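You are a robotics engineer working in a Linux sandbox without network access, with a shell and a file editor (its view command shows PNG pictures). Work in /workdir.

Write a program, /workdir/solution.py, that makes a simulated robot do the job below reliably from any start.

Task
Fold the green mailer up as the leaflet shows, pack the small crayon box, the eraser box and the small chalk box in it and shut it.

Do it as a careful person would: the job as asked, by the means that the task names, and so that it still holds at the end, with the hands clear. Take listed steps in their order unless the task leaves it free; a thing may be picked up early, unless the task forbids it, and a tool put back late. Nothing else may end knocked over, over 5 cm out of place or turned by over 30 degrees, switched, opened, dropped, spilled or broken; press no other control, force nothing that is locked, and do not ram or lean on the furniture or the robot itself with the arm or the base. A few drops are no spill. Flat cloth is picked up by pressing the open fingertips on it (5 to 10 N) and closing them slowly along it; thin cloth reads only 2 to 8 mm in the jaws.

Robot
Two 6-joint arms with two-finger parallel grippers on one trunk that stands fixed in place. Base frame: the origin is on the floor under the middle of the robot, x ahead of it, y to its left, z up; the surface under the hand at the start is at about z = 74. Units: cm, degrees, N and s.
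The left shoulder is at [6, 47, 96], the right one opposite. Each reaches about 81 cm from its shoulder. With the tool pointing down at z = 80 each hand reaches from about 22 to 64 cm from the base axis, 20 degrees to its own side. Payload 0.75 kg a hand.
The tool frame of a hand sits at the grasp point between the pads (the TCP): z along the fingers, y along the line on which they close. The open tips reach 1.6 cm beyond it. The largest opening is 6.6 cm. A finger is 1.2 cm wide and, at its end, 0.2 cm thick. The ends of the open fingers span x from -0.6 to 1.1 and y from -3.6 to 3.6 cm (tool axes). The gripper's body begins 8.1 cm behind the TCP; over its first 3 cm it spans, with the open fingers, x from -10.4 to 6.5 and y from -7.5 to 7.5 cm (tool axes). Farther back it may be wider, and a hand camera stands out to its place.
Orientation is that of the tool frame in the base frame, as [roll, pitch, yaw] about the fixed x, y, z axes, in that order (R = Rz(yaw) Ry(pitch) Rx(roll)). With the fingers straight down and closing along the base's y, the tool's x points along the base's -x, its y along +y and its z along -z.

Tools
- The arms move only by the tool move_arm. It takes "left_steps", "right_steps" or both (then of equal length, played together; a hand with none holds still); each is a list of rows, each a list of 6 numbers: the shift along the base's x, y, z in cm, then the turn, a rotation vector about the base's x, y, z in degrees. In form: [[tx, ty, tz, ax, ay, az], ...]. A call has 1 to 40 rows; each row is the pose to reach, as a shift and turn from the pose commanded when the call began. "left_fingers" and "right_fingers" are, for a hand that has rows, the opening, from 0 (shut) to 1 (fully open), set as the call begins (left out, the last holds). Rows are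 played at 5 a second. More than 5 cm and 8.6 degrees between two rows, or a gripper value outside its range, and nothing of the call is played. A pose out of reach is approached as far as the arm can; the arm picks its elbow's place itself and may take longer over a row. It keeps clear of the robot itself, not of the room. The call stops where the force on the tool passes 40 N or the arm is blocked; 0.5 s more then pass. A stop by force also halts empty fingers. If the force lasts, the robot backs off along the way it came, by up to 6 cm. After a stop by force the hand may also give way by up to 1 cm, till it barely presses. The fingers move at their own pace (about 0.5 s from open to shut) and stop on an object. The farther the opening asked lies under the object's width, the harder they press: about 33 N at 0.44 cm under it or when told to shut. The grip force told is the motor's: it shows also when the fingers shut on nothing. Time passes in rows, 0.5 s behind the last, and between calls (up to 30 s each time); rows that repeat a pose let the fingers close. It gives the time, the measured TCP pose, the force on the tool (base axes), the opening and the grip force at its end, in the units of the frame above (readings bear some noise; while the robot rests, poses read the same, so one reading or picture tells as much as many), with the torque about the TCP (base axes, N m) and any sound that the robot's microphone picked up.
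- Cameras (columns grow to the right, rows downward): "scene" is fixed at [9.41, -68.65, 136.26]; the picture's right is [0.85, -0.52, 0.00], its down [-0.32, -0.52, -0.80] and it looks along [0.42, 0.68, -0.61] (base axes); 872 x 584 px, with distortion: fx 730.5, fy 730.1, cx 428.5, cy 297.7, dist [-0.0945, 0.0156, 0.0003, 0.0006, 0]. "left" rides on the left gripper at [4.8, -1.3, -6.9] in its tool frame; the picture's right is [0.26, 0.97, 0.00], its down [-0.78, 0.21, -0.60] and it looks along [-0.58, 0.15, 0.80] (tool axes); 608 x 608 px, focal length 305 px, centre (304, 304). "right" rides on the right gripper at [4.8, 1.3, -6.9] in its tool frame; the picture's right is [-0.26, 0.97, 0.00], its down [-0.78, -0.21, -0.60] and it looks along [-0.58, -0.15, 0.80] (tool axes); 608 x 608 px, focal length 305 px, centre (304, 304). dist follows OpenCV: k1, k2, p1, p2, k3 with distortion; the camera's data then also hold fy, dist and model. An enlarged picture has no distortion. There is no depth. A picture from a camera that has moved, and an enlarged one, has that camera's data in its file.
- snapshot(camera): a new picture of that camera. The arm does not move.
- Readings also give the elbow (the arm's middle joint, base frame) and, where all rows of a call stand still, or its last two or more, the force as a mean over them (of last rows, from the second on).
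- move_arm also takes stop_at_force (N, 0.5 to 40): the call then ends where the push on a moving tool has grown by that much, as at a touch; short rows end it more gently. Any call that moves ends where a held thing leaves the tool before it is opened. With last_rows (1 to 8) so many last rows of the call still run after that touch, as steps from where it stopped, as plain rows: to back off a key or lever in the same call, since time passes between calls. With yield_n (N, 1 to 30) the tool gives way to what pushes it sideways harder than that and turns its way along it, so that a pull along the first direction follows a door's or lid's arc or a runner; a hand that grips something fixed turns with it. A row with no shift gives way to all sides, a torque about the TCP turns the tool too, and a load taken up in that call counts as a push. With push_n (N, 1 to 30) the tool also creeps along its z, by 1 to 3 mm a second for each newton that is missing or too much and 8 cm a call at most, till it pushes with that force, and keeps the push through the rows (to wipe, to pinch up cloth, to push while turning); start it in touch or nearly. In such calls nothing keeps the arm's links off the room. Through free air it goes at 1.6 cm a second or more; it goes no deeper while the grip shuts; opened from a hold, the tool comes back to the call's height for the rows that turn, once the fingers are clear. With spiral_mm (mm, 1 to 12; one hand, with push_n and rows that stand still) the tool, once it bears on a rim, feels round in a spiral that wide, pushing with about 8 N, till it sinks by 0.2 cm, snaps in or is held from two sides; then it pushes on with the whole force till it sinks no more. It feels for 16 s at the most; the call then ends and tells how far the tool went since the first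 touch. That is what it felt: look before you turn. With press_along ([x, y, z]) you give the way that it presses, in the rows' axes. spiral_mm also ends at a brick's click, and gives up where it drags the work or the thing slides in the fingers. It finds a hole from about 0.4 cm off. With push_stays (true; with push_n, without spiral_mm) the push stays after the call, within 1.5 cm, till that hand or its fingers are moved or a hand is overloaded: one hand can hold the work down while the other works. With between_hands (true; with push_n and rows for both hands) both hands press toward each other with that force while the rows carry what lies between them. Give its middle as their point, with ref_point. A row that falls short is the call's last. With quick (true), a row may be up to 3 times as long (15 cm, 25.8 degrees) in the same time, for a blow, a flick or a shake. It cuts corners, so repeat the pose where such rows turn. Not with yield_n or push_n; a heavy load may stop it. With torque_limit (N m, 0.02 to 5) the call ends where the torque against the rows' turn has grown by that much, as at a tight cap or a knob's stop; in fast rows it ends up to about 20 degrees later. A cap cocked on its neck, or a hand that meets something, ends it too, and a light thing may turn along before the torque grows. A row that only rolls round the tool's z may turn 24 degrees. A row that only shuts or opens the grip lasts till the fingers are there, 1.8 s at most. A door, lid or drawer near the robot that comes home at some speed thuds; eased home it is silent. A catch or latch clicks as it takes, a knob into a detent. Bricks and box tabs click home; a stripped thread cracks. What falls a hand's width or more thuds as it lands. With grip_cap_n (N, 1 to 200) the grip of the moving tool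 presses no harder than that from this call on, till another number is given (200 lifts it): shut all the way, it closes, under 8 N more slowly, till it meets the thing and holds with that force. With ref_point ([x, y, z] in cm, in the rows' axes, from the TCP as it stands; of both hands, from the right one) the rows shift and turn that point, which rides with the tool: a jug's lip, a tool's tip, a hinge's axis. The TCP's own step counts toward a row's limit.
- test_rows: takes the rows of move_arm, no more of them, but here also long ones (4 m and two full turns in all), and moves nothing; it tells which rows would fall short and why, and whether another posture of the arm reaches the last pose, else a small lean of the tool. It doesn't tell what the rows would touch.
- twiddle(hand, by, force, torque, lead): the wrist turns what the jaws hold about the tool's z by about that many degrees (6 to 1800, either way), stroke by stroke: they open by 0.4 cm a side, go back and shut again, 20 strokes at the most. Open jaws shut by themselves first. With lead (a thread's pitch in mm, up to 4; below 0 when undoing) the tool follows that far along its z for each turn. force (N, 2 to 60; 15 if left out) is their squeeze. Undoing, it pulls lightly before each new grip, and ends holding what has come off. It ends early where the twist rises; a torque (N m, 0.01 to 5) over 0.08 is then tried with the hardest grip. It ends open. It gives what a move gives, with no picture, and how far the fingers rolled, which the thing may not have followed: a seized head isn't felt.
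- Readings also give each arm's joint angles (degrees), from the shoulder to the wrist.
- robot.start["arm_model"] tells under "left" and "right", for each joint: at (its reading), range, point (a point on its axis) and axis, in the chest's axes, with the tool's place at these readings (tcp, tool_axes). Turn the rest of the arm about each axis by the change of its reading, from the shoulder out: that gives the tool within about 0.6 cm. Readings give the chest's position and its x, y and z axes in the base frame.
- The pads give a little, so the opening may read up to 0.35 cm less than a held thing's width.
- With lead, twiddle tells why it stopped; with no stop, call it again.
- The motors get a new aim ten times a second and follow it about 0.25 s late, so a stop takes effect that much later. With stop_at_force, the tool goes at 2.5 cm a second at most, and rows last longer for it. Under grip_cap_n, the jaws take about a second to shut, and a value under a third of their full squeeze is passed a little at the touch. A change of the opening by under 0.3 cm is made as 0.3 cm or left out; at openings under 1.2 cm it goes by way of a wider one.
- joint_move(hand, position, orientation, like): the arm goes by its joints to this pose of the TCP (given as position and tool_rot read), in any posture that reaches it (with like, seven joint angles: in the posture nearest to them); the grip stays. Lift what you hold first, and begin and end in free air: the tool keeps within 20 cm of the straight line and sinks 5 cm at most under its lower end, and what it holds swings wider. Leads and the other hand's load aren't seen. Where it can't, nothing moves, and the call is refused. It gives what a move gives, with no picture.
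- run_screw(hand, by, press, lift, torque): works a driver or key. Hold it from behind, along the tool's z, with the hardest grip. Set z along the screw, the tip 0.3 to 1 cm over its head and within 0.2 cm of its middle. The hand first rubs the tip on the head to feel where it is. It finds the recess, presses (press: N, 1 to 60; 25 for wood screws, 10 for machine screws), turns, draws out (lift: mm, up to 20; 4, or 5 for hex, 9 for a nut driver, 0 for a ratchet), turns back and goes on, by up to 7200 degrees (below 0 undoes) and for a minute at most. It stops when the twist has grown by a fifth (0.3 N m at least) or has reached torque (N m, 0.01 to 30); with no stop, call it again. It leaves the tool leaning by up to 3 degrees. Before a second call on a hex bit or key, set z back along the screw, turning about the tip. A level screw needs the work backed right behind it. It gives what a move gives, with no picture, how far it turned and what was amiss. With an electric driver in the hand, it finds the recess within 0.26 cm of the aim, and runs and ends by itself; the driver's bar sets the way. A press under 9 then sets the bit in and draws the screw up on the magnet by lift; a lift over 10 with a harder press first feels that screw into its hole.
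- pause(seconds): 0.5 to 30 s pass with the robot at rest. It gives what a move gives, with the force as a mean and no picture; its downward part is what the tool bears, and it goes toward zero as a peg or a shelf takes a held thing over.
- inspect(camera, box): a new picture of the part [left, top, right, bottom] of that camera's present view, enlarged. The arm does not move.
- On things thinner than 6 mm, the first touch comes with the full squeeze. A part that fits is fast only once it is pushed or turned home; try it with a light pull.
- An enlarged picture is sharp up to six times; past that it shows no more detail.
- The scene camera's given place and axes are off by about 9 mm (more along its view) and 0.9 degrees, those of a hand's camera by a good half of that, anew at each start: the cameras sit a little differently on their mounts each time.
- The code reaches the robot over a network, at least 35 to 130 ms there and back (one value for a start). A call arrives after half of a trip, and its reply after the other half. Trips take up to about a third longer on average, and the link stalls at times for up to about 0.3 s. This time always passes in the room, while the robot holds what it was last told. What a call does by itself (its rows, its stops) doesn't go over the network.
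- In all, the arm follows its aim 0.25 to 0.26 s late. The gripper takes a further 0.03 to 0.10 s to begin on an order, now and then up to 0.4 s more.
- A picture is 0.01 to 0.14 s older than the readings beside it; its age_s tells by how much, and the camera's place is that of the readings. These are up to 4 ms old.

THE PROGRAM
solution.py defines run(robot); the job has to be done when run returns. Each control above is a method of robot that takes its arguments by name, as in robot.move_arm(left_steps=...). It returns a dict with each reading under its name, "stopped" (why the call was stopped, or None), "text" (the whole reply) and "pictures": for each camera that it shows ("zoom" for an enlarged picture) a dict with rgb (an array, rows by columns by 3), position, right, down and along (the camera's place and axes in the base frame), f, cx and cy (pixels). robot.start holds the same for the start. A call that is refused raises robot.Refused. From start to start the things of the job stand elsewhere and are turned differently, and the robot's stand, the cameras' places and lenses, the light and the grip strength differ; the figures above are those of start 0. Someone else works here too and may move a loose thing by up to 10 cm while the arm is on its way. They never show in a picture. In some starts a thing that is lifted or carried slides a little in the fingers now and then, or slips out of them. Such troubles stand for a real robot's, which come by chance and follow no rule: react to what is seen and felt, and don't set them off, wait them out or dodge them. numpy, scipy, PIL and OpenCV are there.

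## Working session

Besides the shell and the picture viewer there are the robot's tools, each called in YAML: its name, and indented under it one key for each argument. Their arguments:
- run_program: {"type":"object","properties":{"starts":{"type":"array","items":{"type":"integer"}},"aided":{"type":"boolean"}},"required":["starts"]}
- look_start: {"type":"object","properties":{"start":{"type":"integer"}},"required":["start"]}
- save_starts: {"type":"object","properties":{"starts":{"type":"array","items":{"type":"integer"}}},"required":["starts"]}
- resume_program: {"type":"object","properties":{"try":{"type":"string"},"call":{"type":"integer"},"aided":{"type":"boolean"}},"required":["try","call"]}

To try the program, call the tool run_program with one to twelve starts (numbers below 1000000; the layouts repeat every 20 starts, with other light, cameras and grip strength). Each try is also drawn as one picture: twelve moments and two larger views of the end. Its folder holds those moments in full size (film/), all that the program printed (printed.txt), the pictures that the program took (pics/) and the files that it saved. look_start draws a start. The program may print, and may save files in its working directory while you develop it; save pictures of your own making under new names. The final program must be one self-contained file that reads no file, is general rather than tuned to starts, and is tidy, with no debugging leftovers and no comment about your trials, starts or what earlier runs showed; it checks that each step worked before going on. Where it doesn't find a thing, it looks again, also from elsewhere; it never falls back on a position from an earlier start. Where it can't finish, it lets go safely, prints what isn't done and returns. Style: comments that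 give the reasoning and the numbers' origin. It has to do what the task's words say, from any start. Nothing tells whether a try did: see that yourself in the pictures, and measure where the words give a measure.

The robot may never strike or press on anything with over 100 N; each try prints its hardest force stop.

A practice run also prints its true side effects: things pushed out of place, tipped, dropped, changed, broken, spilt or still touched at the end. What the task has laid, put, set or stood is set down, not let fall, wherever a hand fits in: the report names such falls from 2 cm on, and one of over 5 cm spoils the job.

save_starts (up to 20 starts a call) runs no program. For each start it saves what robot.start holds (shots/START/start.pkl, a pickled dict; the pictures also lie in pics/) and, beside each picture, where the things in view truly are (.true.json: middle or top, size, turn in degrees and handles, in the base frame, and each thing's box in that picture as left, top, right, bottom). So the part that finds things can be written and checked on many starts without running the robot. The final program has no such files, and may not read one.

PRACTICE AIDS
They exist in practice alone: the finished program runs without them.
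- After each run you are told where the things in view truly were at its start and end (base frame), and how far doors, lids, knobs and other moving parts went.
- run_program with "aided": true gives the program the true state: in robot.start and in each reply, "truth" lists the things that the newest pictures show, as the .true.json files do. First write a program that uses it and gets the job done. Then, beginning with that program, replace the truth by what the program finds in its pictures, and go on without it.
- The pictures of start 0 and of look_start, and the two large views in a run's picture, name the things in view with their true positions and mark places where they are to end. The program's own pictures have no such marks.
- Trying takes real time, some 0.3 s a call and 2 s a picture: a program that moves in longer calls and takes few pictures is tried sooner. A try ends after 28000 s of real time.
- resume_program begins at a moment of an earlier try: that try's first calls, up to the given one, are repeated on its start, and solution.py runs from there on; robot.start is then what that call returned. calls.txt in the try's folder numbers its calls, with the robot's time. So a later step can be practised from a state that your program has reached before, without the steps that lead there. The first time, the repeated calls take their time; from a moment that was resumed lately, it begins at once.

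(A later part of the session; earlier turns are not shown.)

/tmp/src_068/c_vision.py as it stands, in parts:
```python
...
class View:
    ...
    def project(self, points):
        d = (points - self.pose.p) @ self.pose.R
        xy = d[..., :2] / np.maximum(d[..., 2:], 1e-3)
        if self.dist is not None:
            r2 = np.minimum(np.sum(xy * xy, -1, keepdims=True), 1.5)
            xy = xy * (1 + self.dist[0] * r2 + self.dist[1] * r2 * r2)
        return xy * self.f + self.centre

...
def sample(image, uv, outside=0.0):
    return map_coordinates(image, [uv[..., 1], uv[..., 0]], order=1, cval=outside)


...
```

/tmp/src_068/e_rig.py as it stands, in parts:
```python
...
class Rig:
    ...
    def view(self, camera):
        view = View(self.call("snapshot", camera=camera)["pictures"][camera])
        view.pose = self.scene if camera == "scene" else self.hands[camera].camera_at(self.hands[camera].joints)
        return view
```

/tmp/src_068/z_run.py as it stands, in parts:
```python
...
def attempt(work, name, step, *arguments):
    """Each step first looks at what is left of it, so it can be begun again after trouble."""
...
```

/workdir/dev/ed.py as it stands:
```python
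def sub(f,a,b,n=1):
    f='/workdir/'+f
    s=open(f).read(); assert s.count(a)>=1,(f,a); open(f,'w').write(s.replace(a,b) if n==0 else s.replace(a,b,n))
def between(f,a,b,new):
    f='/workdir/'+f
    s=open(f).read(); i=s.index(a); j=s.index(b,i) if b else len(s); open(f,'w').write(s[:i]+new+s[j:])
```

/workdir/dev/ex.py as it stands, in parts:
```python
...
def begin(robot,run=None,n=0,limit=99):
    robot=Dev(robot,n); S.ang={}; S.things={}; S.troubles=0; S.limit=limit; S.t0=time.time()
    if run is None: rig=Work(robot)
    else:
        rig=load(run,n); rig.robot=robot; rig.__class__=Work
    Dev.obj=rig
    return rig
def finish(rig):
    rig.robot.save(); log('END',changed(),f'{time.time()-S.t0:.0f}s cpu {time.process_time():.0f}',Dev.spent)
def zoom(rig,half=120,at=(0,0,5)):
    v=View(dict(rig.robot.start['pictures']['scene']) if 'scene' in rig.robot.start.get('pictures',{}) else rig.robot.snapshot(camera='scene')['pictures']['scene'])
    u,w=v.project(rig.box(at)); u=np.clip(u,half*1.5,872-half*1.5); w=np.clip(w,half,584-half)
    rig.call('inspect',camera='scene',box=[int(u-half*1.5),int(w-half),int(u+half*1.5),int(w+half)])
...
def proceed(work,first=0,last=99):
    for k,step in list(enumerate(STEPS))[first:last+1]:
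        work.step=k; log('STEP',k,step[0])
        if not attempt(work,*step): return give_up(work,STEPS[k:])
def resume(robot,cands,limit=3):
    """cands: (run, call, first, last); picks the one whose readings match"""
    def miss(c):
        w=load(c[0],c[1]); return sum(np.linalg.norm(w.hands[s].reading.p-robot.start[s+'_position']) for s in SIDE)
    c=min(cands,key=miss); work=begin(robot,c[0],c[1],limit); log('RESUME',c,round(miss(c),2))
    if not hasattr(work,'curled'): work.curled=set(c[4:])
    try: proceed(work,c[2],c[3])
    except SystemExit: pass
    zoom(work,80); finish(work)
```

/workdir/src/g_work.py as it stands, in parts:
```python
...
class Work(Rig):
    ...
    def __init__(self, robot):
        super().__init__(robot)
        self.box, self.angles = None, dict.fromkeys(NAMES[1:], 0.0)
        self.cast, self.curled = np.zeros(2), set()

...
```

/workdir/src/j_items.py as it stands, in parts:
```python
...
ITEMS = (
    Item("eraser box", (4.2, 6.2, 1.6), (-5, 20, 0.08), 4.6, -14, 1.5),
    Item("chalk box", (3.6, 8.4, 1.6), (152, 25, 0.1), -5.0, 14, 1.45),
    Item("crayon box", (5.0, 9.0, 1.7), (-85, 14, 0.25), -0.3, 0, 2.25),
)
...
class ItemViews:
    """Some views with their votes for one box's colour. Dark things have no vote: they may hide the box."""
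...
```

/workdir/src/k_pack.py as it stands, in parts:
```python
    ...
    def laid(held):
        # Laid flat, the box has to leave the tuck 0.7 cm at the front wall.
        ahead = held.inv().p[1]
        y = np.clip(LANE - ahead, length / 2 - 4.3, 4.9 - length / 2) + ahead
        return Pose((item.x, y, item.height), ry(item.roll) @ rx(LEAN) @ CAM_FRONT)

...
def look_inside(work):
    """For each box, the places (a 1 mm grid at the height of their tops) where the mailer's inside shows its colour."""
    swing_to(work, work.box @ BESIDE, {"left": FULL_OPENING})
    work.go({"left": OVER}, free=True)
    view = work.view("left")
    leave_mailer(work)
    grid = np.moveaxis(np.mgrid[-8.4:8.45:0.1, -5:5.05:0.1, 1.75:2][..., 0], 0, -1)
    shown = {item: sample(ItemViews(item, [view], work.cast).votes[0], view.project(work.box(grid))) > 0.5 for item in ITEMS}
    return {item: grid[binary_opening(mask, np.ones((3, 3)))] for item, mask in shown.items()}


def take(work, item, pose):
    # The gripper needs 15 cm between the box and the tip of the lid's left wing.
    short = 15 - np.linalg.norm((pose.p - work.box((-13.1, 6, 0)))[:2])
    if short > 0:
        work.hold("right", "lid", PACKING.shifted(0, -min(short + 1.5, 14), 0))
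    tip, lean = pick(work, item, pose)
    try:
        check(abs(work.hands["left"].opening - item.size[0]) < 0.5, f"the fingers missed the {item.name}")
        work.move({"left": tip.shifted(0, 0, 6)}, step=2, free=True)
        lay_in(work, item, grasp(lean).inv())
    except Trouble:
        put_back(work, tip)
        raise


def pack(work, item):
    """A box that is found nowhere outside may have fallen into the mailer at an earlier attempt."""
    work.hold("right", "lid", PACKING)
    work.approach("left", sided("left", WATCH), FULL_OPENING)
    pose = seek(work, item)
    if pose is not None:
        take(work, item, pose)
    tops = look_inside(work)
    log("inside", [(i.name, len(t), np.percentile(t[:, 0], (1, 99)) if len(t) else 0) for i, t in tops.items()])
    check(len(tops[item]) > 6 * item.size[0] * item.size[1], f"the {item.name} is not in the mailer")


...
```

```bash
cd /workdir; cat > /tmp/e.py <<'E'
from ed import *
f='src/k_pack.py'
sub(f,'''    shown = {item: sample(ItemViews(item, [view], work.cast).votes[0], view.project(work.box(grid))) > 0.5 for item in ITEMS}
''','''    # The mailer's walls cast deep shadows, and no black finger is in the way here: so dark colours count too.
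    shown = {item: sample(ItemViews(item, [view], work.cast, 18).votes[0], view.project(work.box(grid))) > 0.5 for item in ITEMS}
''')
sub(f,'''    """A box that is found nowhere outside may have fallen into the mailer at an earlier attempt."""''','''    """A box that is found nowhere outside may have fallen into the mailer at an earlier attempt.
    If the fingers have let it go in there, it is in, even where the shadow hides it."""''')
sub(f,'''        take(work, item, pose)
    tops =''','''        take(work, item, pose)
        work.laid.add(item)
    elif item in work.laid:
        return
    tops =''')
sub('src/g_work.py','self.cast, self.curled = np.zeros(2), set()','self.cast, self.curled, self.laid = np.zeros(2), set(), set()')
E
dev/py /tmp/e.py; cat > solution.py <<'E'
import sys; sys.path.insert(0,'/workdir/dev')
from ex import *
def run(robot):
    work=begin(robot,limit=4)
    try: proceed(work)
    except SystemExit: pass
    if work.box: zoom(work,80)
    finish(work)
E
sed -i "s/if not hasattr(work,'curled'): work.curled=set(c\[4:\])/vars(work).setdefault('curled',set(c[4:])); vars(work).setdefault('laid',set())/" dev/ex.py; df -h /workdir | tail -1; du -sh runs
```

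```text
/dev/vda        252G  3.1G   79G   4% /
1.6G	runs
```

run_program:
  starts: [20,22,24,25,26,28,30,34,35,36,38,39]
  aided: true

```text
start 20: the program ran to its end; ended at 1116 s after 551 calls; force stops 0; side effects: none; picture: runs/074_start20/film.png
truly, at the start (base frame, cm): green mailer middle [36.0, -18.8, 74.1], turned -99.0 degrees; small crayon box middle [46.8, 13.6, 75.2], turned -129.0 degrees; green mailer inside top [36.4, -18.8, 74.3], turned -99.0 degrees; eraser box middle [40.4, 19.3, 75.2], turned -129.0 degrees; small chalk box middle [34.4, 24.6, 75.2], turned -129.0 degrees; green mailer left front ear middle [29.9, -6.5, 74.1], turned to -0.0 degrees (shut 90.0, open 0.0); green mailer front wall middle [28.0, -17.5, 74.1], turned to 0.0 degrees (shut 90.0, open 0.0); green mailer left outer wall middle [37.8, -6.7, 74.1], turned to -0.0 degrees (shut 90.0, open 0.0); green mailer left wall top middle [38.3, -3.5, 74.1], turned to -0.0 degrees (shut 90.0, open 0.0); green mailer left inner wall middle [38.8, -0.4, 74.1], turned to -0.0 degrees (shut 90.0, open 0.0); supply tray middle [40.4, 19.3, 74.5], turned -132.0 degrees; green mailer left back ear middle [45.5, -8.9, 74.1], turned to 0.0 degrees (shut 90.0, open 0.0); green mailer right front ear middle [26.4, -28.7, 74.1], turned to -0.0 degrees (shut 90.0, open 0.0); green mailer back wall middle [43.9, -20.0, 74.1], turned to -0.0 degrees (shut 90.0, open 0.0); green mailer right outer wall middle [34.1, -30.9, 74.1], turned to -0.0 degrees (shut 90.0, open 0.0); green mailer right wall top middle [33.6, -34.1, 74.1], turned to -0.0 degrees (shut 90.0, open 0.0)
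truly, at the end (base frame, cm): green mailer middle [33.3, -9.8, 74.1], turned -73.0 degrees; green mailer right wall top middle [35.9, -18.4, 79.9], turned to 93.6 degrees (shut 90.0, open 0.0); green mailer left wall top middle [30.7, -1.1, 79.9], turned to 93.8 degrees (shut 90.0, open 0.0); green mailer right outer wall middle [36.0, -18.7, 77.1], turned to 89.5 degrees (shut 90.0, open 0.0); green mailer left outer wall middle [30.6, -0.8, 77.1], turned to 89.5 degrees (shut 90.0, open 0.0); green mailer right inner wall middle [35.7, -18.0, 77.1], turned to 85.7 degrees (shut 90.0, open 0.0); green mailer right lid wing middle [35.7, -17.4, 77.6], turned to 94.6 degrees (shut 90.0, open 0.0); green mailer left inner wall middle [30.8, -1.5, 77.1], turned to 85.5 degrees (shut 90.0, open 0.0); green mailer left lid wing middle [31.1, -2.3, 77.7], turned to 101.6 degrees (shut 90.0, open 0.0); supply tray middle [40.4, 19.3, 74.5], turned -132.0 degrees; green mailer lid middle [33.3, -9.8, 79.7], turned to 91.5 degrees (shut 90.0, open 0.0); green mailer back wall middle [38.1, -8.3, 77.1], turned to 91.1 degrees (shut 90.0, open 0.0); green mailer tuck flap middle [28.6, -11.2, 76.9], turned to 88.0 degrees (shut 90.0, open 0.0); green mailer front wall middle [28.3, -11.3, 77.0], turned to 89.3 degrees (shut 90.0, open 0.0); day cup middle [46.0, -57.4, 75.5], turned -90.0 degrees; day cup middle [53.0, -55.3, 75.5], turned -90.0 degrees
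truly, parts that move: green mailer left front ear turns from 90 (shut) to 0 (open) degrees: -0 at the start, -14.4 to 145.9 on the way, 89.4 at the end; green mailer front wall turns from 90 (shut) to 0 (open) degrees: 0 at the start, 0 to 143.3 on the way, 89.3 at the end; green mailer left outer wall turns from 90 (shut) to 0 (open) degrees: -0 at the start, -0.1 to 90.5 on the way, 89.5 at the end; green mailer left wall top turns from 90 (shut) to 0 (open) degrees: -0 at the start, -0 to 99.4 on the way, 93.8 at the end; green mailer left inner wall turns from 90 (shut) to 0 (open) degrees: -0 at the start, -0 to 110.2 on the way, 85.5 at the end; green mailer left back ear turns from 90 (shut) to 0 (open) degrees: 0 at the start, -1.1 to 131.6 on the way, 89.4 at the end; green mailer right front ear turns from 90 (shut) to 0 (open) degrees: -0 at the start, -14.4 to 149.7 on the way, 89.4 at the end; green mailer back wall turns from 90 (shut) to 0 (open) degrees: -0 at the start, -0.2 to 138.5 on the way, 91.1 at the end

start 22: the program ran to its end; ended at 979 s after 486 calls; force stops 0; side effects: none; picture: runs/074_start22/film.png
truly, at the start (base frame, cm): green mailer middle [34.3, -12.4, 74.1], turned -92.0 degrees; small crayon box middle [48.3, 23.2, 75.2], turned -99.0 degrees; green mailer inside top [34.7, -12.4, 74.3], turned -92.0 degrees; eraser box middle [39.9, 25.0, 75.2], turned -99.0 degrees; small chalk box middle [32.1, 26.8, 75.2], turned -99.0 degrees; green mailer left outer wall middle [34.7, -0.1, 74.1], turned to -0.0 degrees (shut 90.0, open 0.0); green mailer front wall middle [26.3, -12.2, 74.1], turned to 0.0 degrees (shut 90.0, open 0.0); green mailer back wall middle [42.4, -12.6, 74.1], turned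 to -0.0 degrees (shut 90.0, open 0.0); green mailer left front ear middle [26.8, -0.9, 74.1], turned to -0.0 degrees (shut 90.0, open 0.0); green mailer left back ear middle [42.6, -1.4, 74.1], turned to 0.0 degrees (shut 90.0, open 0.0); green mailer left wall top middle [34.8, 3.1, 74.1], turned to -0.0 degrees (shut 90.0, open 0.0); supply tray middle [39.9, 25.0, 74.5], turned -102.0 degrees; green mailer left inner wall middle [34.9, 6.2, 74.1], turned to -0.0 degrees (shut 90.0, open 0.0); green mailer right outer wall middle [34.0, -24.6, 74.1], turned to -0.0 degrees (shut 90.0, open 0.0); green mailer lid middle [50.3, -12.8, 74.1], turned to -0.0 degrees (shut 90.0, open 0.0); green mailer left lid wing middle [50.6, -2.5, 74.1], turned to 0.0 degrees (shut 90.0, open 0.0)
truly, at the end (base frame, cm): green mailer middle [32.9, -10.7, 74.1], turned -72.0 degrees; green mailer right wall top middle [35.7, -19.3, 79.9], turned to 93.8 degrees (shut 90.0, open 0.0); green mailer left wall top middle [30.2, -2.1, 79.9], turned to 93.9 degrees (shut 90.0, open 0.0); green mailer right outer wall middle [35.8, -19.6, 77.1], turned to 89.5 degrees (shut 90.0, open 0.0); green mailer left outer wall middle [30.1, -1.8, 77.1], turned to 89.5 degrees (shut 90.0, open 0.0); green mailer right inner wall middle [35.6, -19.0, 77.1], turned to 85.5 degrees (shut 90.0, open 0.0); green mailer right front ear middle [32.9, -20.2, 76.9], turned to 89.4 degrees (shut 90.0, open 0.0); green mailer right lid wing middle [35.5, -18.4, 77.6], turned to 92.5 degrees (shut 90.0, open 0.0); green mailer left inner wall middle [30.3, -2.5, 77.1], turned to 85.4 degrees (shut 90.0, open 0.0); green mailer left front ear middle [27.4, -3.1, 76.9], turned to 89.4 degrees (shut 90.0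, open 0.0); green mailer left lid wing middle [30.6, -3.1, 77.6], turned to 96.3 degrees (shut 90.0, open 0.0); green mailer lid middle [33.0, -10.7, 79.7], turned to 91.4 degrees (shut 90.0, open 0.0); green mailer tuck flap middle [28.3, -12.2, 76.9], turned to 88.1 degrees (shut 90.0, open 0.0); green mailer front wall middle [28.0, -12.3, 77.0], turned to 89.2 degrees (shut 90.0, open 0.0); green mailer back wall middle [37.8, -9.2, 77.1], turned to 91.2 degrees (shut 90.0, open 0.0); supply tray middle [39.9, 25.0, 74.5], turned -102.0 degrees
truly, parts that move: green mailer left outer wall turns from 90 (shut) to 0 (open) degrees: -0 at the start, -0 to 90.5 on the way, 89.5 at the end; green mailer front wall turns from 90 (shut) to 0 (open) degrees: 0 at the start, 0 to 143.1 on the way, 89.2 at the end; green mailer back wall turns from 90 (shut) to 0 (open) degrees: -0 at the start, -0.1 to 138.3 on the way, 91.2 at the end; green mailer left front ear turns from 90 (shut) to 0 (open) degrees: -0 at the start, -14 to 148.7 on the way, 89.4 at the end; green mailer left back ear turns from 90 (shut) to 0 (open) degrees: 0 at the start, -1.1 to 129.3 on the way, 89.5 at the end; green mailer left wall top turns from 90 (shut) to 0 (open) degrees: -0 at the start, -0 to 99.5 on the way, 93.9 at the end; green mailer left inner wall turns from 90 (shut) to 0 (open) degrees: -0 at the start, -0.1 to 109.8 on the way, 85.4 at the end; green mailer right outer wall turns from 90 (shut) to 0 (open) degrees: -0 at the start, -0 to 90.4 on the way, 89.5 at the end

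start 24: the program ran to its end; ended at 1399 s after 669 calls; force stops 0; side effects: none; picture: runs/074_start24/film.png
truly, at the start (base frame, cm): green mailer middle [37.4, -19.4, 74.1], turned -102.0 degrees; small crayon box middle [39.1, 27.0, 75.2], turned 3.0 degrees; green mailer inside top [37.8, -19.5, 74.3], turned -102.0 degrees; eraser box middle [39.1, 18.4, 75.2], turned 3.0 degrees; small chalk box middle [39.1, 10.4, 75.2], turned 3.0 degrees; supply tray middle [39.1, 18.4, 74.5], turned 0.0 degrees; green mailer front wall middle [29.6, -17.7, 74.1], turned to 0.0 degrees (shut 90.0, open 0.0); green mailer left front ear middle [32.0, -6.7, 74.1], turned to -0.0 degrees (shut 90.0, open 0.0); green mailer left inner wall middle [41.3, -1.1, 74.1], turned to -0.0 degrees (shut 90.0, open 0.0); green mailer left outer wall middle [40.0, -7.4, 74.1], turned to -0.0 degrees (shut 90.0, open 0.0); green mailer left wall top middle [40.6, -4.2, 74.1], turned to -0.0 degrees (shut 90.0, open 0.0); green mailer right front ear middle [27.4, -28.7, 74.1], turned to -0.0 degrees (shut 90.0, open 0.0); green mailer back wall middle [45.3, -21.0, 74.1], turned to -0.0 degrees (shut 90.0, open 0.0); green mailer left back ear middle [47.5, -10.0, 74.1], turned to 0.0 degrees (shut 90.0, open 0.0); green mailer right outer wall middle [34.9, -31.4, 74.1], turned to -0.0 degrees (shut 90.0, open 0.0); green mailer right wall top middle [34.2, -34.5, 74.1], turned to -0.0 degrees (shut 90.0, open 0.0)
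truly, at the end (base frame, cm): green mailer middle [33.9, -10.6, 74.1], turned -73.0 degrees; eraser box middle [35.3, -15.2, 75.1], turned 16.0 degrees; green mailer right wall top middle [36.5, -19.3, 79.9], turned to 93.5 degrees (shut 90.0, open 0.0); green mailer left wall top middle [31.3, -2.0, 79.9], turned to 93.7 degrees (shut 90.0, open 0.0); green mailer right lid wing middle [36.2, -18.2, 78.5], turned to 96.8 degrees (shut 90.0, open 0.0); green mailer left lid wing middle [31.6, -2.9, 78.5], turned to 94.7 degrees (shut 90.0, open 0.0); green mailer right outer wall middle [36.6, -19.6, 77.1], turned to 89.5 degrees (shut 90.0, open 0.0); green mailer left outer wall middle [31.2, -1.7, 77.1], turned to 89.5 degrees (shut 90.0, open 0.0); green mailer right inner wall middle [36.4, -18.9, 77.1], turned to 85.8 degrees (shut 90.0, open 0.0); green mailer right front ear middle [33.7, -20.1, 76.9], turned to 89.4 degrees (shut 90.0, open 0.0); green mailer right back ear middle [39.3, -18.4, 76.9], turned to 89.4 degrees (shut 90.0, open 0.0); green mailer left inner wall middle [31.4, -2.3, 77.1], turned to 85.6 degrees (shut 90.0, open 0.0); green mailer left front ear middle [28.5, -2.8, 76.9], turned to 89.4 degrees (shut 90.0, open 0.0); green mailer left back ear middle [34.2, -1.1, 76.9], turned to 89.4 degrees (shut 90.0, open 0.0); green mailer lid middle [34.2, -10.5, 80.6], turned to 83.7 degrees (shut 90.0, open 0.0); supply tray middle [39.1, 18.4, 74.5], turned 0.0 degrees
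truly, parts that move: green mailer front wall turns from 90 (shut) to 0 (open) degrees: 0 at the start, 0 to 143.2 on the way, 89.5 at the end; green mailer left front ear turns from 90 (shut) to 0 (open) degrees: -0 at the start, -14.1 to 146.7 on the way, 89.4 at the end; green mailer left inner wall turns from 90 (shut) to 0 (open) degrees: -0 at the start, -0.1 to 111 on the way, 85.6 at the end; green mailer left outer wall turns from 90 (shut) to 0 (open) degrees: -0 at the start, -0 to 90.5 on the way, 89.5 at the end; green mailer left wall top turns from 90 (shut) to 0 (open) degrees: -0 at the start, -0 to 99.5 on the way, 93.7 at the end; green mailer right front ear turns from 90 (shut) to 0 (open) degrees: -0 at the start, -14.1 to 152.7 on the way, 89.4 at the end; green mailer back wall turns from 90 (shut) to 0 (open) degrees: -0 at the start, -0 to 139.3 on the way, 89.2 at the end; green mailer left back ear turns from 90 (shut) to 0 (open) degrees: 0 at the start, -1.2 to 132 on the way, 89.4 at the end
Trouble at 'shut the lid': the lid does not stay shut
Trouble at 'shut the lid': the lid does not stay shut
Trouble at 'shut the lid': the lid does not stay shut
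Trouble at 'shut the lid': the lid does not stay shut
Not done: shut the lid

start 25: the program ran to its end; ended at 1049 s after 535 calls; force stops 0; side effects: none; picture: runs/074_start25/film.png
truly, at the start (base frame, cm): green mailer middle [39.0, -13.7, 74.1], turned -60.0 degrees; small crayon box middle [53.8, 33.5, 75.2], turned -33.0 degrees; green mailer inside top [39.3, -13.5, 74.3], turned -60.0 degrees; eraser box middle [48.7, 26.5, 75.2], turned -33.0 degrees; small chalk box middle [44.0, 20.1, 75.2], turned -33.0 degrees; green mailer left front ear middle [26.5, -8.0, 74.1], turned to -0.0 degrees (shut 90.0, open 0.0); green mailer left outer wall middle [32.8, -3.1, 74.1], turned to -0.0 degrees (shut 90.0, open 0.0); green mailer left wall top middle [31.1, -0.3, 74.1], turned to -0.0 degrees (shut 90.0, open 0.0); green mailer left inner wall middle [29.5, 2.4, 74.1], turned to -0.0 degrees (shut 90.0, open 0.0); green mailer front wall middle [32.0, -17.8, 74.1], turned to 0.0 degrees (shut 90.0, open 0.0); green mailer left back ear middle [40.1, 0.0, 74.1], turned to 0.0 degrees (shut 90.0, open 0.0); green mailer back wall middle [45.9, -9.6, 74.1], turned to -0.0 degrees (shut 90.0, open 0.0); green mailer left lid wing middle [47.5, 3.3, 74.1], turned to 0.0 degrees (shut 90.0, open 0.0); supply tray middle [48.7, 26.5, 74.5], turned -36.0 degrees; green mailer right front ear middle [37.8, -27.4, 74.1], turned to -0.0 degrees (shut 90.0, open 0.0); green mailer lid middle [52.7, -5.6, 74.1], turned to -0.0 degrees (shut 90.0, open 0.0)
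truly, at the end (base frame, cm): green mailer middle [34.6, -10.5, 74.1], turned -73.0 degrees; green mailer right wall top middle [37.3, -19.1, 79.9], turned to 93.6 degrees (shut 90.0, open 0.0); green mailer left wall top middle [31.9, -1.9, 79.9], turned to 93.8 degrees (shut 90.0, open 0.0); green mailer right outer wall middle [37.4, -19.4, 77.1], turned to 89.5 degrees (shut 90.0, open 0.0); green mailer left outer wall middle [31.8, -1.5, 77.1], turned to 89.5 degrees (shut 90.0, open 0.0); green mailer right inner wall middle [37.2, -18.7, 77.1], turned to 85.7 degrees (shut 90.0, open 0.0); green mailer right front ear middle [34.5, -19.9, 76.9], turned to 89.4 degrees (shut 90.0, open 0.0); green mailer right lid wing middle [37.1, -18.0, 77.6], turned to 96.2 degrees (shut 90.0, open 0.0); green mailer left inner wall middle [32.1, -2.2, 77.1], turned to 85.5 degrees (shut 90.0, open 0.0); green mailer left lid wing middle [32.4, -2.8, 77.6], turned to 96.6 degrees (shut 90.0, open 0.0); green mailer left front ear middle [29.1, -2.7, 76.9], turned to 89.4 degrees (shut 90.0, open 0.0); green mailer lid middle [34.7, -10.5, 79.7], turned to 91.4 degrees (shut 90.0, open 0.0); green mailer tuck flap middle [30.0, -11.9, 76.9], turned to 88.1 degrees (shut 90.0, open 0.0); green mailer front wall middle [29.7, -12.0, 77.0], turned to 89.2 degrees (shut 90.0, open 0.0); green mailer back wall middle [39.5, -8.9, 77.1], turned to 91.2 degrees (shut 90.0, open 0.0); day cup middle [46.0, -52.4, 75.5], turned -90.0 degrees
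truly, parts that move: green mailer left front ear turns from 90 (shut) to 0 (open) degrees: -0 at the start, -13.1 to 149.7 on the way, 89.4 at the end; green mailer left outer wall turns from 90 (shut) to 0 (open) degrees: -0 at the start, -0.2 to 90.5 on the way, 89.5 at the end; green mailer left wall top turns from 90 (shut) to 0 (open) degrees: -0 at the start, -0 to 99.6 on the way, 93.8 at the end; green mailer left inner wall turns from 90 (shut) to 0 (open) degrees: -0 at the start, -0 to 109.5 on the way, 85.5 at the end; green mailer front wall turns from 90 (shut) to 0 (open) degrees: 0 at the start, 0 to 142.7 on the way, 89.2 at the end; green mailer left back ear turns from 90 (shut) to 0 (open) degrees: 0 at the start, -1.1 to 131.6 on the way, 89.5 at the end; green mailer back wall turns from 90 (shut) to 0 (open) degrees: -0 at the start, -0.1 to 138.9 on the way, 91.2 at the end; green mailer left lid wing turns from 90 (shut) to 0 (open) degrees: 0 at the start, 0 to 163.6 on the way, 96.6 at the end
Trouble at 'pack the eraser box': stopped in row 1 (left hand): the held thing left the tool; the commanded pose is now the measured one

start 26: the program ran to its end; ended at 1284 s after 600 calls; force stops 0; side effects: none; picture: runs/074_start26/film.png
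truly, at the start (base frame, cm): green mailer middle [33.3, -18.8, 74.1], turned -76.0 degrees; small crayon box middle [49.4, 14.7, 75.2], turned -75.0 degrees; green mailer inside top [33.7, -18.7, 74.3], turned -76.0 degrees; eraser box middle [41.0, 13.0, 75.2], turned -75.0 degrees; small chalk box middle [33.2, 11.4, 75.2], turned -75.0 degrees; green mailer back wall middle [41.1, -16.8, 74.1], turned to -0.0 degrees (shut 90.0, open 0.0); green mailer right back ear middle [43.7, -27.7, 74.1], turned to 0.0 degrees (shut 90.0, open 0.0); green mailer lid middle [48.8, -14.9, 74.1], turned to -0.0 degrees (shut 90.0, open 0.0); green mailer left back ear middle [38.2, -5.9, 74.1], turned to 0.0 degrees (shut 90.0, open 0.0); green mailer right outer wall middle [36.3, -30.6, 74.1], turned to -0.0 degrees (shut 90.0, open 0.0); green mailer front wall middle [25.5, -20.7, 74.1], turned to 0.0 degrees (shut 90.0, open 0.0); green mailer left outer wall middle [30.3, -6.9, 74.1], turned to -0.0 degrees (shut 90.0, open 0.0); green mailer right lid wing middle [51.3, -24.8, 74.1], turned to 0.0 degrees (shut 90.0, open 0.0); green mailer right wall top middle [37.1, -33.8, 74.1], turned to -0.0 degrees (shut 90.0, open 0.0); green mailer left lid wing middle [46.3, -4.9, 74.1], turned to 0.0 degrees (shut 90.0, open 0.0); green mailer right front ear middle [28.4, -31.6, 74.1], turned to -0.0 degrees (shut 90.0, open 0.0)
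truly, at the end (base frame, cm): green mailer right wall top middle [37.0, -19.2, 79.9], turned to 91.1 degrees (shut 90.0, open 0.0); green mailer left wall top middle [31.5, -2.0, 79.9], turned to 93.5 degrees (shut 90.0, open 0.0); green mailer right outer wall middle [37.1, -19.5, 77.1], turned to 89.5 degrees (shut 90.0, open 0.0); green mailer left outer wall middle [31.4, -1.7, 77.1], turned to 89.5 degrees (shut 90.0, open 0.0); green mailer right inner wall middle [36.9, -18.8, 77.1], turned to 88.2 degrees (shut 90.0, open 0.0); green mailer right lid wing middle [36.8, -18.1, 77.6], turned to 96.8 degrees (shut 90.0, open 0.0); green mailer left inner wall middle [31.7, -2.4, 77.1], turned to 85.8 degrees (shut 90.0, open 0.0); green mailer left lid wing middle [32.1, -3.2, 77.7], turned to 102.8 degrees (shut 90.0, open 0.0); supply tray middle [41.0, 13.0, 74.5], turned -78.0 degrees; green mailer lid middle [34.4, -10.6, 79.7], turned to 91.5 degrees (shut 90.0, open 0.0); green mailer front wall middle [29.4, -12.2, 77.0], turned to 89.5 degrees (shut 90.0, open 0.0); green mailer back wall middle [39.2, -9.1, 77.1], turned to 90.9 degrees (shut 90.0, open 0.0); day cup middle [53.0, -60.3, 75.5], turned -90.0 degrees; day cup middle [46.0, -62.4, 75.5], turned -90.0 degrees; timer battery middle [61.0, -61.7, 76.9], turned -90.0 degrees; mailer leaflet middle [77.3, -17.9, 87.3], turned -97.0 degrees
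truly, parts that move: green mailer back wall turns from 90 (shut) to 0 (open) degrees: -0 at the start, -0 to 139.4 on the way, 90.9 at the end; green mailer right back ear turns from 90 (shut) to 0 (open) degrees: 0 at the start, -21.3 to 136.1 on the way, 89.4 at the end; green mailer lid turns from 90 (shut) to 0 (open) degrees: -0 at the start, -1.9 to 91.5 on the way, 91.5 at the end; green mailer left back ear turns from 90 (shut) to 0 (open) degrees: 0 at the start, -1.1 to 132.2 on the way, 89.4 at the end; green mailer right outer wall turns from 90 (shut) to 0 (open) degrees: -0 at the start, -0 to 90.5 on the way, 89.5 at the end; green mailer front wall turns from 90 (shut) to 0 (open) degrees: 0 at the start, 0 to 143.3 on the way, 89.5 at the end; green mailer left outer wall turns from 90 (shut) to 0 (open) degrees: -0 at the start, -0 to 90.5 on the way, 89.5 at the end; green mailer right lid wing turns from 90 (shut) to 0 (open) degrees: 0 at the start, 0 to 164.4 on the way, 96.8 at the end
Trouble at 'shut the lid': the lid does not stay shut

start 28: the program ran to its end; ended at 1026 s after 503 calls; force stops 0; side effects: none; picture: runs/074_start28/film.png
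truly, at the start (base frame, cm): green mailer middle [35.6, -13.8, 74.1], turned -86.0 degrees; small crayon box middle [48.5, 30.7, 75.2], turned -60.0 degrees; green mailer inside top [36.0, -13.8, 74.3], turned -86.0 degrees; eraser box middle [40.9, 26.8, 75.2], turned -60.0 degrees; small chalk box middle [33.8, 23.1, 75.2], turned -60.0 degrees; green mailer left outer wall middle [34.6, -1.6, 74.1], turned to -0.0 degrees (shut 90.0, open 0.0); green mailer left front ear middle [26.8, -3.2, 74.1], turned to -0.0 degrees (shut 90.0, open 0.0); green mailer left wall top middle [34.4, 1.6, 74.1], turned to -0.0 degrees (shut 90.0, open 0.0); green mailer left back ear middle [42.6, -2.0, 74.1], turned to 0.0 degrees (shut 90.0, open 0.0); green mailer front wall middle [27.6, -14.4, 74.1], turned to 0.0 degrees (shut 90.0, open 0.0); green mailer back wall middle [43.6, -13.2, 74.1], turned to -0.0 degrees (shut 90.0, open 0.0); green mailer left inner wall middle [34.1, 4.8, 74.1], turned to -0.0 degrees (shut 90.0, open 0.0); supply tray middle [40.9, 26.8, 74.5], turned -63.0 degrees; green mailer left lid wing middle [50.7, -2.3, 74.1], turned to 0.0 degrees (shut 90.0, open 0.0); green mailer lid middle [51.5, -12.6, 74.1], turned to -0.0 degrees (shut 90.0, open 0.0); green mailer right outer wall middle [36.5, -26.0, 74.1], turned to -0.0 degrees (shut 90.0, open 0.0)
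truly, at the end (base frame, cm): green mailer right wall top middle [36.4, -19.2, 79.9], turned to 93.7 degrees (shut 90.0, open 0.0); green mailer left wall top middle [31.0, -1.9, 79.9], turned to 93.9 degrees (shut 90.0, open 0.0); green mailer right outer wall middle [36.5, -19.5, 77.1], turned to 89.5 degrees (shut 90.0, open 0.0); green mailer left outer wall middle [30.9, -1.6, 77.1], turned to 89.5 degrees (shut 90.0, open 0.0); green mailer right lid wing middle [36.2, -18.4, 77.6], turned to 88.9 degrees (shut 90.0, open 0.0); green mailer right inner wall middle [36.3, -18.8, 77.1], turned to 85.5 degrees (shut 90.0, open 0.0); green mailer left inner wall middle [31.2, -2.3, 77.1], turned to 85.4 degrees (shut 90.0, open 0.0); green mailer left lid wing middle [31.5, -2.9, 77.6], turned to 97.6 degrees (shut 90.0, open 0.0); green mailer lid middle [33.7, -10.5, 79.7], turned to 91.4 degrees (shut 90.0, open 0.0); green mailer tuck flap middle [29.0, -12.0, 76.9], turned to 88.1 degrees (shut 90.0, open 0.0); green mailer back wall middle [38.6, -9.0, 77.1], turned to 91.2 degrees (shut 90.0, open 0.0); green mailer front wall middle [28.7, -12.1, 77.0], turned to 89.2 degrees (shut 90.0, open 0.0); day cup middle [46.0, -52.4, 75.5], turned -90.0 degrees; supply tray middle [40.9, 26.8, 74.5], turned -63.0 degrees; day cup middle [53.0, -50.3, 75.5], turned -90.0 degrees; timer battery middle [61.0, -51.7, 76.9], turned -90.0 degrees
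truly, parts that move: green mailer left outer wall turns from 90 (shut) to 0 (open) degrees: -0 at the start, -0 to 90.5 on the way, 89.5 at the end; green mailer left front ear turns from 90 (shut) to 0 (open) degrees: -0 at the start, -13.1 to 148.9 on the way, 89.4 at the end; green mailer left wall top turns from 90 (shut) to 0 (open) degrees: -0 at the start, -0 to 99.5 on the way, 93.9 at the end; green mailer left back ear turns from 90 (shut) to 0 (open) degrees: 0 at the start, -1.2 to 130.9 on the way, 89.5 at the end; green mailer front wall turns from 90 (shut) to 0 (open) degrees: 0 at the start, 0 to 142.7 on the way, 89.2 at the end; green mailer back wall turns from 90 (shut) to 0 (open) degrees: -0 at the start, -0.1 to 138.2 on the way, 91.2 at the end; green mailer left inner wall turns from 90 (shut) to 0 (open) degrees: -0 at the start, -0.1 to 109.8 on the way, 85.4 at the end; green mailer left lid wing turns from 90 (shut) to 0 (open) degrees: 0 at the start, 0 to 165.3 on the way, 97.6 at the end

start 30: the program ran to its end; ended at 980 s after 482 calls; force stops 0; side effects: none; picture: runs/074_start30/film.png
truly, at the start (base frame, cm): green mailer middle [29.9, -20.5, 74.1], turned -75.0 degrees; small crayon box middle [41.5, 9.4, 75.2], turned -133.0 degrees; green mailer inside top [30.2, -20.4, 74.3], turned -75.0 degrees; eraser box middle [35.6, 15.6, 75.2], turned -133.0 degrees; small chalk box middle [30.1, 21.4, 75.2], turned -133.0 degrees; green mailer back wall middle [37.7, -18.5, 74.1], turned to -0.0 degrees (shut 90.0, open 0.0); green mailer right back ear middle [40.3, -29.4, 74.1], turned to 0.0 degrees (shut 90.0, open 0.0); green mailer right outer wall middle [32.9, -32.4, 74.1], turned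 to -0.0 degrees (shut 90.0, open 0.0); green mailer lid middle [45.3, -16.5, 74.1], turned to -0.0 degrees (shut 90.0, open 0.0); green mailer right wall top middle [33.7, -35.5, 74.1], turned to -0.0 degrees (shut 90.0, open 0.0); green mailer front wall middle [22.1, -22.5, 74.1], turned to 0.0 degrees (shut 90.0, open 0.0); green mailer right lid wing middle [47.9, -26.5, 74.1], turned to 0.0 degrees (shut 90.0, open 0.0); green mailer right front ear middle [25.0, -33.4, 74.1], turned to -0.0 degrees (shut 90.0, open 0.0); green mailer left back ear middle [34.7, -7.6, 74.1], turned to 0.0 degrees (shut 90.0, open 0.0); green mailer right inner wall middle [34.5, -38.5, 74.1], turned to -0.0 degrees (shut 90.0, open 0.0); green mailer left outer wall middle [26.8, -8.7, 74.1], turned to -0.0 degrees (shut 90.0, open 0.0)
truly, at the end (base frame, cm): green mailer middle [32.5, -10.8, 74.1], turned -72.0 degrees; green mailer right wall top middle [35.2, -19.4, 79.9], turned to 93.7 degrees (shut 90.0, open 0.0); green mailer left wall top middle [29.8, -2.2, 79.9], turned to 93.8 degrees (shut 90.0, open 0.0); green mailer right outer wall middle [35.3, -19.8, 77.1], turned to 89.5 degrees (shut 90.0, open 0.0); green mailer left outer wall middle [29.7, -1.9, 77.1], turned to 89.5 degrees (shut 90.0, open 0.0); green mailer right inner wall middle [35.1, -19.1, 77.1], turned to 85.5 degrees (shut 90.0, open 0.0); green mailer right front ear middle [32.4, -20.3, 76.9], turned to 89.4 degrees (shut 90.0, open 0.0); green mailer right lid wing middle [35.0, -18.3, 77.6], turned to 98.1 degrees (shut 90.0, open 0.0); green mailer left inner wall middle [29.9, -2.6, 77.1], turned to 85.5 degrees (shut 90.0, open 0.0); green mailer left lid wing middle [30.2, -3.3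, 77.6], turned to 98.8 degrees (shut 90.0, open 0.0); supply tray middle [35.6, 15.6, 74.5], turned -136.0 degrees; green mailer lid middle [32.6, -10.8, 79.7], turned to 91.4 degrees (shut 90.0, open 0.0); green mailer tuck flap middle [27.9, -12.3, 76.9], turned to 88.1 degrees (shut 90.0, open 0.0); green mailer front wall middle [27.6, -12.4, 77.0], turned to 89.2 degrees (shut 90.0, open 0.0); green mailer back wall middle [37.4, -9.3, 77.1], turned to 91.2 degrees (shut 90.0, open 0.0); day cup middle [48.0, -60.3, 75.5], turned -90.0 degrees
truly, parts that move: green mailer back wall turns from 90 (shut) to 0 (open) degrees: -0 at the start, -0 to 139.6 on the way, 91.2 at the end; green mailer right back ear turns from 90 (shut) to 0 (open) degrees: 0 at the start, -21.9 to 137.6 on the way, 89.4 at the end; green mailer right outer wall turns from 90 (shut) to 0 (open) degrees: -0 at the start, -0.1 to 90.4 on the way, 89.5 at the end; green mailer lid turns from 90 (shut) to 0 (open) degrees: -0 at the start, -2.6 to 91.4 on the way, 91.4 at the end; green mailer right wall top turns from 90 (shut) to 0 (open) degrees: -0 at the start, -0 to 97.3 on the way, 93.7 at the end; green mailer front wall turns from 90 (shut) to 0 (open) degrees: 0 at the start, 0 to 143.8 on the way, 89.2 at the end; green mailer right lid wing turns from 90 (shut) to 0 (open) degrees: 0 at the start, 0 to 167.7 on the way, 98.1 at the end; green mailer right front ear turns from 90 (shut) to 0 (open) degrees: -0 at the start, -15.5 to 152.8 on the way, 89.4 at the end

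start 34: the program ran to its end; ended at 1415 s after 661 calls; force stops 0; side effects: none; picture: runs/074_start34/film.png
truly, at the start (base frame, cm): green mailer middle [33.2, -15.7, 74.1], turned -94.0 degrees; small crayon box middle [46.6, 25.6, 75.2], turned 93.0 degrees; green mailer inside top [33.6, -15.7, 74.3], turned -94.0 degrees; eraser box middle [55.2, 25.5, 75.2], turned 93.0 degrees; small chalk box middle [63.2, 25.5, 75.2], turned 93.0 degrees; green mailer left inner wall middle [34.5, 2.9, 74.1], turned to -0.0 degrees (shut 90.0, open 0.0); green mailer front wall middle [25.2, -15.1, 74.1], turned to -0.0 degrees (shut 90.0, open 0.0); green mailer left outer wall middle [34.0, -3.5, 74.1], turned to -0.0 degrees (shut 90.0, open 0.0); green mailer back wall middle [41.2, -16.3, 74.1], turned to -0.0 degrees (shut 90.0, open 0.0); green mailer left front ear middle [26.1, -3.9, 74.1], turned to -0.0 degrees (shut 90.0, open 0.0); green mailer left back ear middle [41.9, -5.0, 74.1], turned to 0.0 degrees (shut 90.0, open 0.0); green mailer left wall top middle [34.3, -0.2, 74.1], turned to -0.0 degrees (shut 90.0, open 0.0); supply tray middle [55.2, 25.5, 74.5], turned 90.0 degrees; green mailer right outer wall middle [32.3, -27.9, 74.1], turned to -0.0 degrees (shut 90.0, open 0.0); green mailer right front ear middle [24.5, -26.4, 74.1], turned to -0.0 degrees (shut 90.0, open 0.0); green mailer right back ear middle [40.3, -27.5, 74.1], turned to 0.0 degrees (shut 90.0, open 0.0)
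truly, at the end (base frame, cm): green mailer middle [33.2, -10.4, 74.1], turned -73.0 degrees; small crayon box middle [32.8, -10.0, 75.1], turned -162.0 degrees; small chalk box middle [32.3, -5.3, 75.1], turned -162.0 degrees; green mailer right wall top middle [35.9, -19.0, 79.9], turned to 93.5 degrees (shut 90.0, open 0.0); green mailer left wall top middle [30.5, -1.8, 79.9], turned to 93.6 degrees (shut 90.0, open 0.0); green mailer right outer wall middle [36.0, -19.3, 77.1], turned to 89.5 degrees (shut 90.0, open 0.0); green mailer right lid wing middle [35.6, -18.0, 78.5], turned to 96.3 degrees (shut 90.0, open 0.0); green mailer left outer wall middle [30.4, -1.5, 77.1], turned to 89.5 degrees (shut 90.0, open 0.0); green mailer left lid wing middle [30.9, -2.9, 78.5], turned to 99.1 degrees (shut 90.0, open 0.0); green mailer right inner wall middle [35.8, -18.7, 77.1], turned to 85.8 degrees (shut 90.0, open 0.0); green mailer right back ear middle [38.7, -18.1, 76.9], turned to 89.4 degrees (shut 90.0, open 0.0); green mailer left back ear middle [33.4, -0.9, 76.9], turned to 89.4 degrees (shut 90.0, open 0.0); green mailer lid middle [33.5, -10.3, 80.6], turned to 83.8 degrees (shut 90.0, open 0.0); green mailer tuck flap middle [28.7, -11.8, 78.6], turned to 94.6 degrees (shut 90.0, open 0.0); green mailer front wall middle [28.3, -12.0, 77.0], turned to 89.5 degrees (shut 90.0, open 0.0); green mailer back wall middle [38.2, -8.9, 77.1], turned to 89.0 degrees (shut 90.0, open 0.0)
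truly, parts that move: green mailer left inner wall turns from 90 (shut) to 0 (open) degrees: -0 at the start, -0 to 110.3 on the way, 85.4 at the end; green mailer front wall turns from 90 (shut) to 0 (open) degrees: -0 at the start, -0 to 143.5 on the way, 89.5 at the end; green mailer left outer wall turns from 90 (shut) to 0 (open) degrees: -0 at the start, -0 to 90.5 on the way, 89.5 at the end; green mailer back wall turns from 90 (shut) to 0 (open) degrees: -0 at the start, -0.1 to 138.8 on the way, 89 at the end; green mailer left front ear turns from 90 (shut) to 0 (open) degrees: -0 at the start, -14.8 to 145.9 on the way, 89.4 at the end; green mailer left back ear turns from 90 (shut) to 0 (open) degrees: 0 at the start, -1.1 to 135.9 on the way, 89.4 at the end; green mailer left wall top turns from 90 (shut) to 0 (open) degrees: -0 at the start, -0 to 99.5 on the way, 93.6 at the end; green mailer right outer wall turns from 90 (shut) to 0 (open) degrees: -0 at the start, -0.1 to 90.5 on the way, 89.5 at the end
Trouble at 'pack the chalk box': a box lies out of reach
Trouble at 'shut the lid': the lid does not stay shut
Trouble at 'shut the lid': the lid does not stay shut
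Trouble at 'shut the lid': the lid does not stay shut
Trouble at 'shut the lid': the lid does not stay shut

start 35: the program ran to its end; ended at 1102 s after 551 calls; force stops 0; side effects: none; picture: runs/074_start35/film.png
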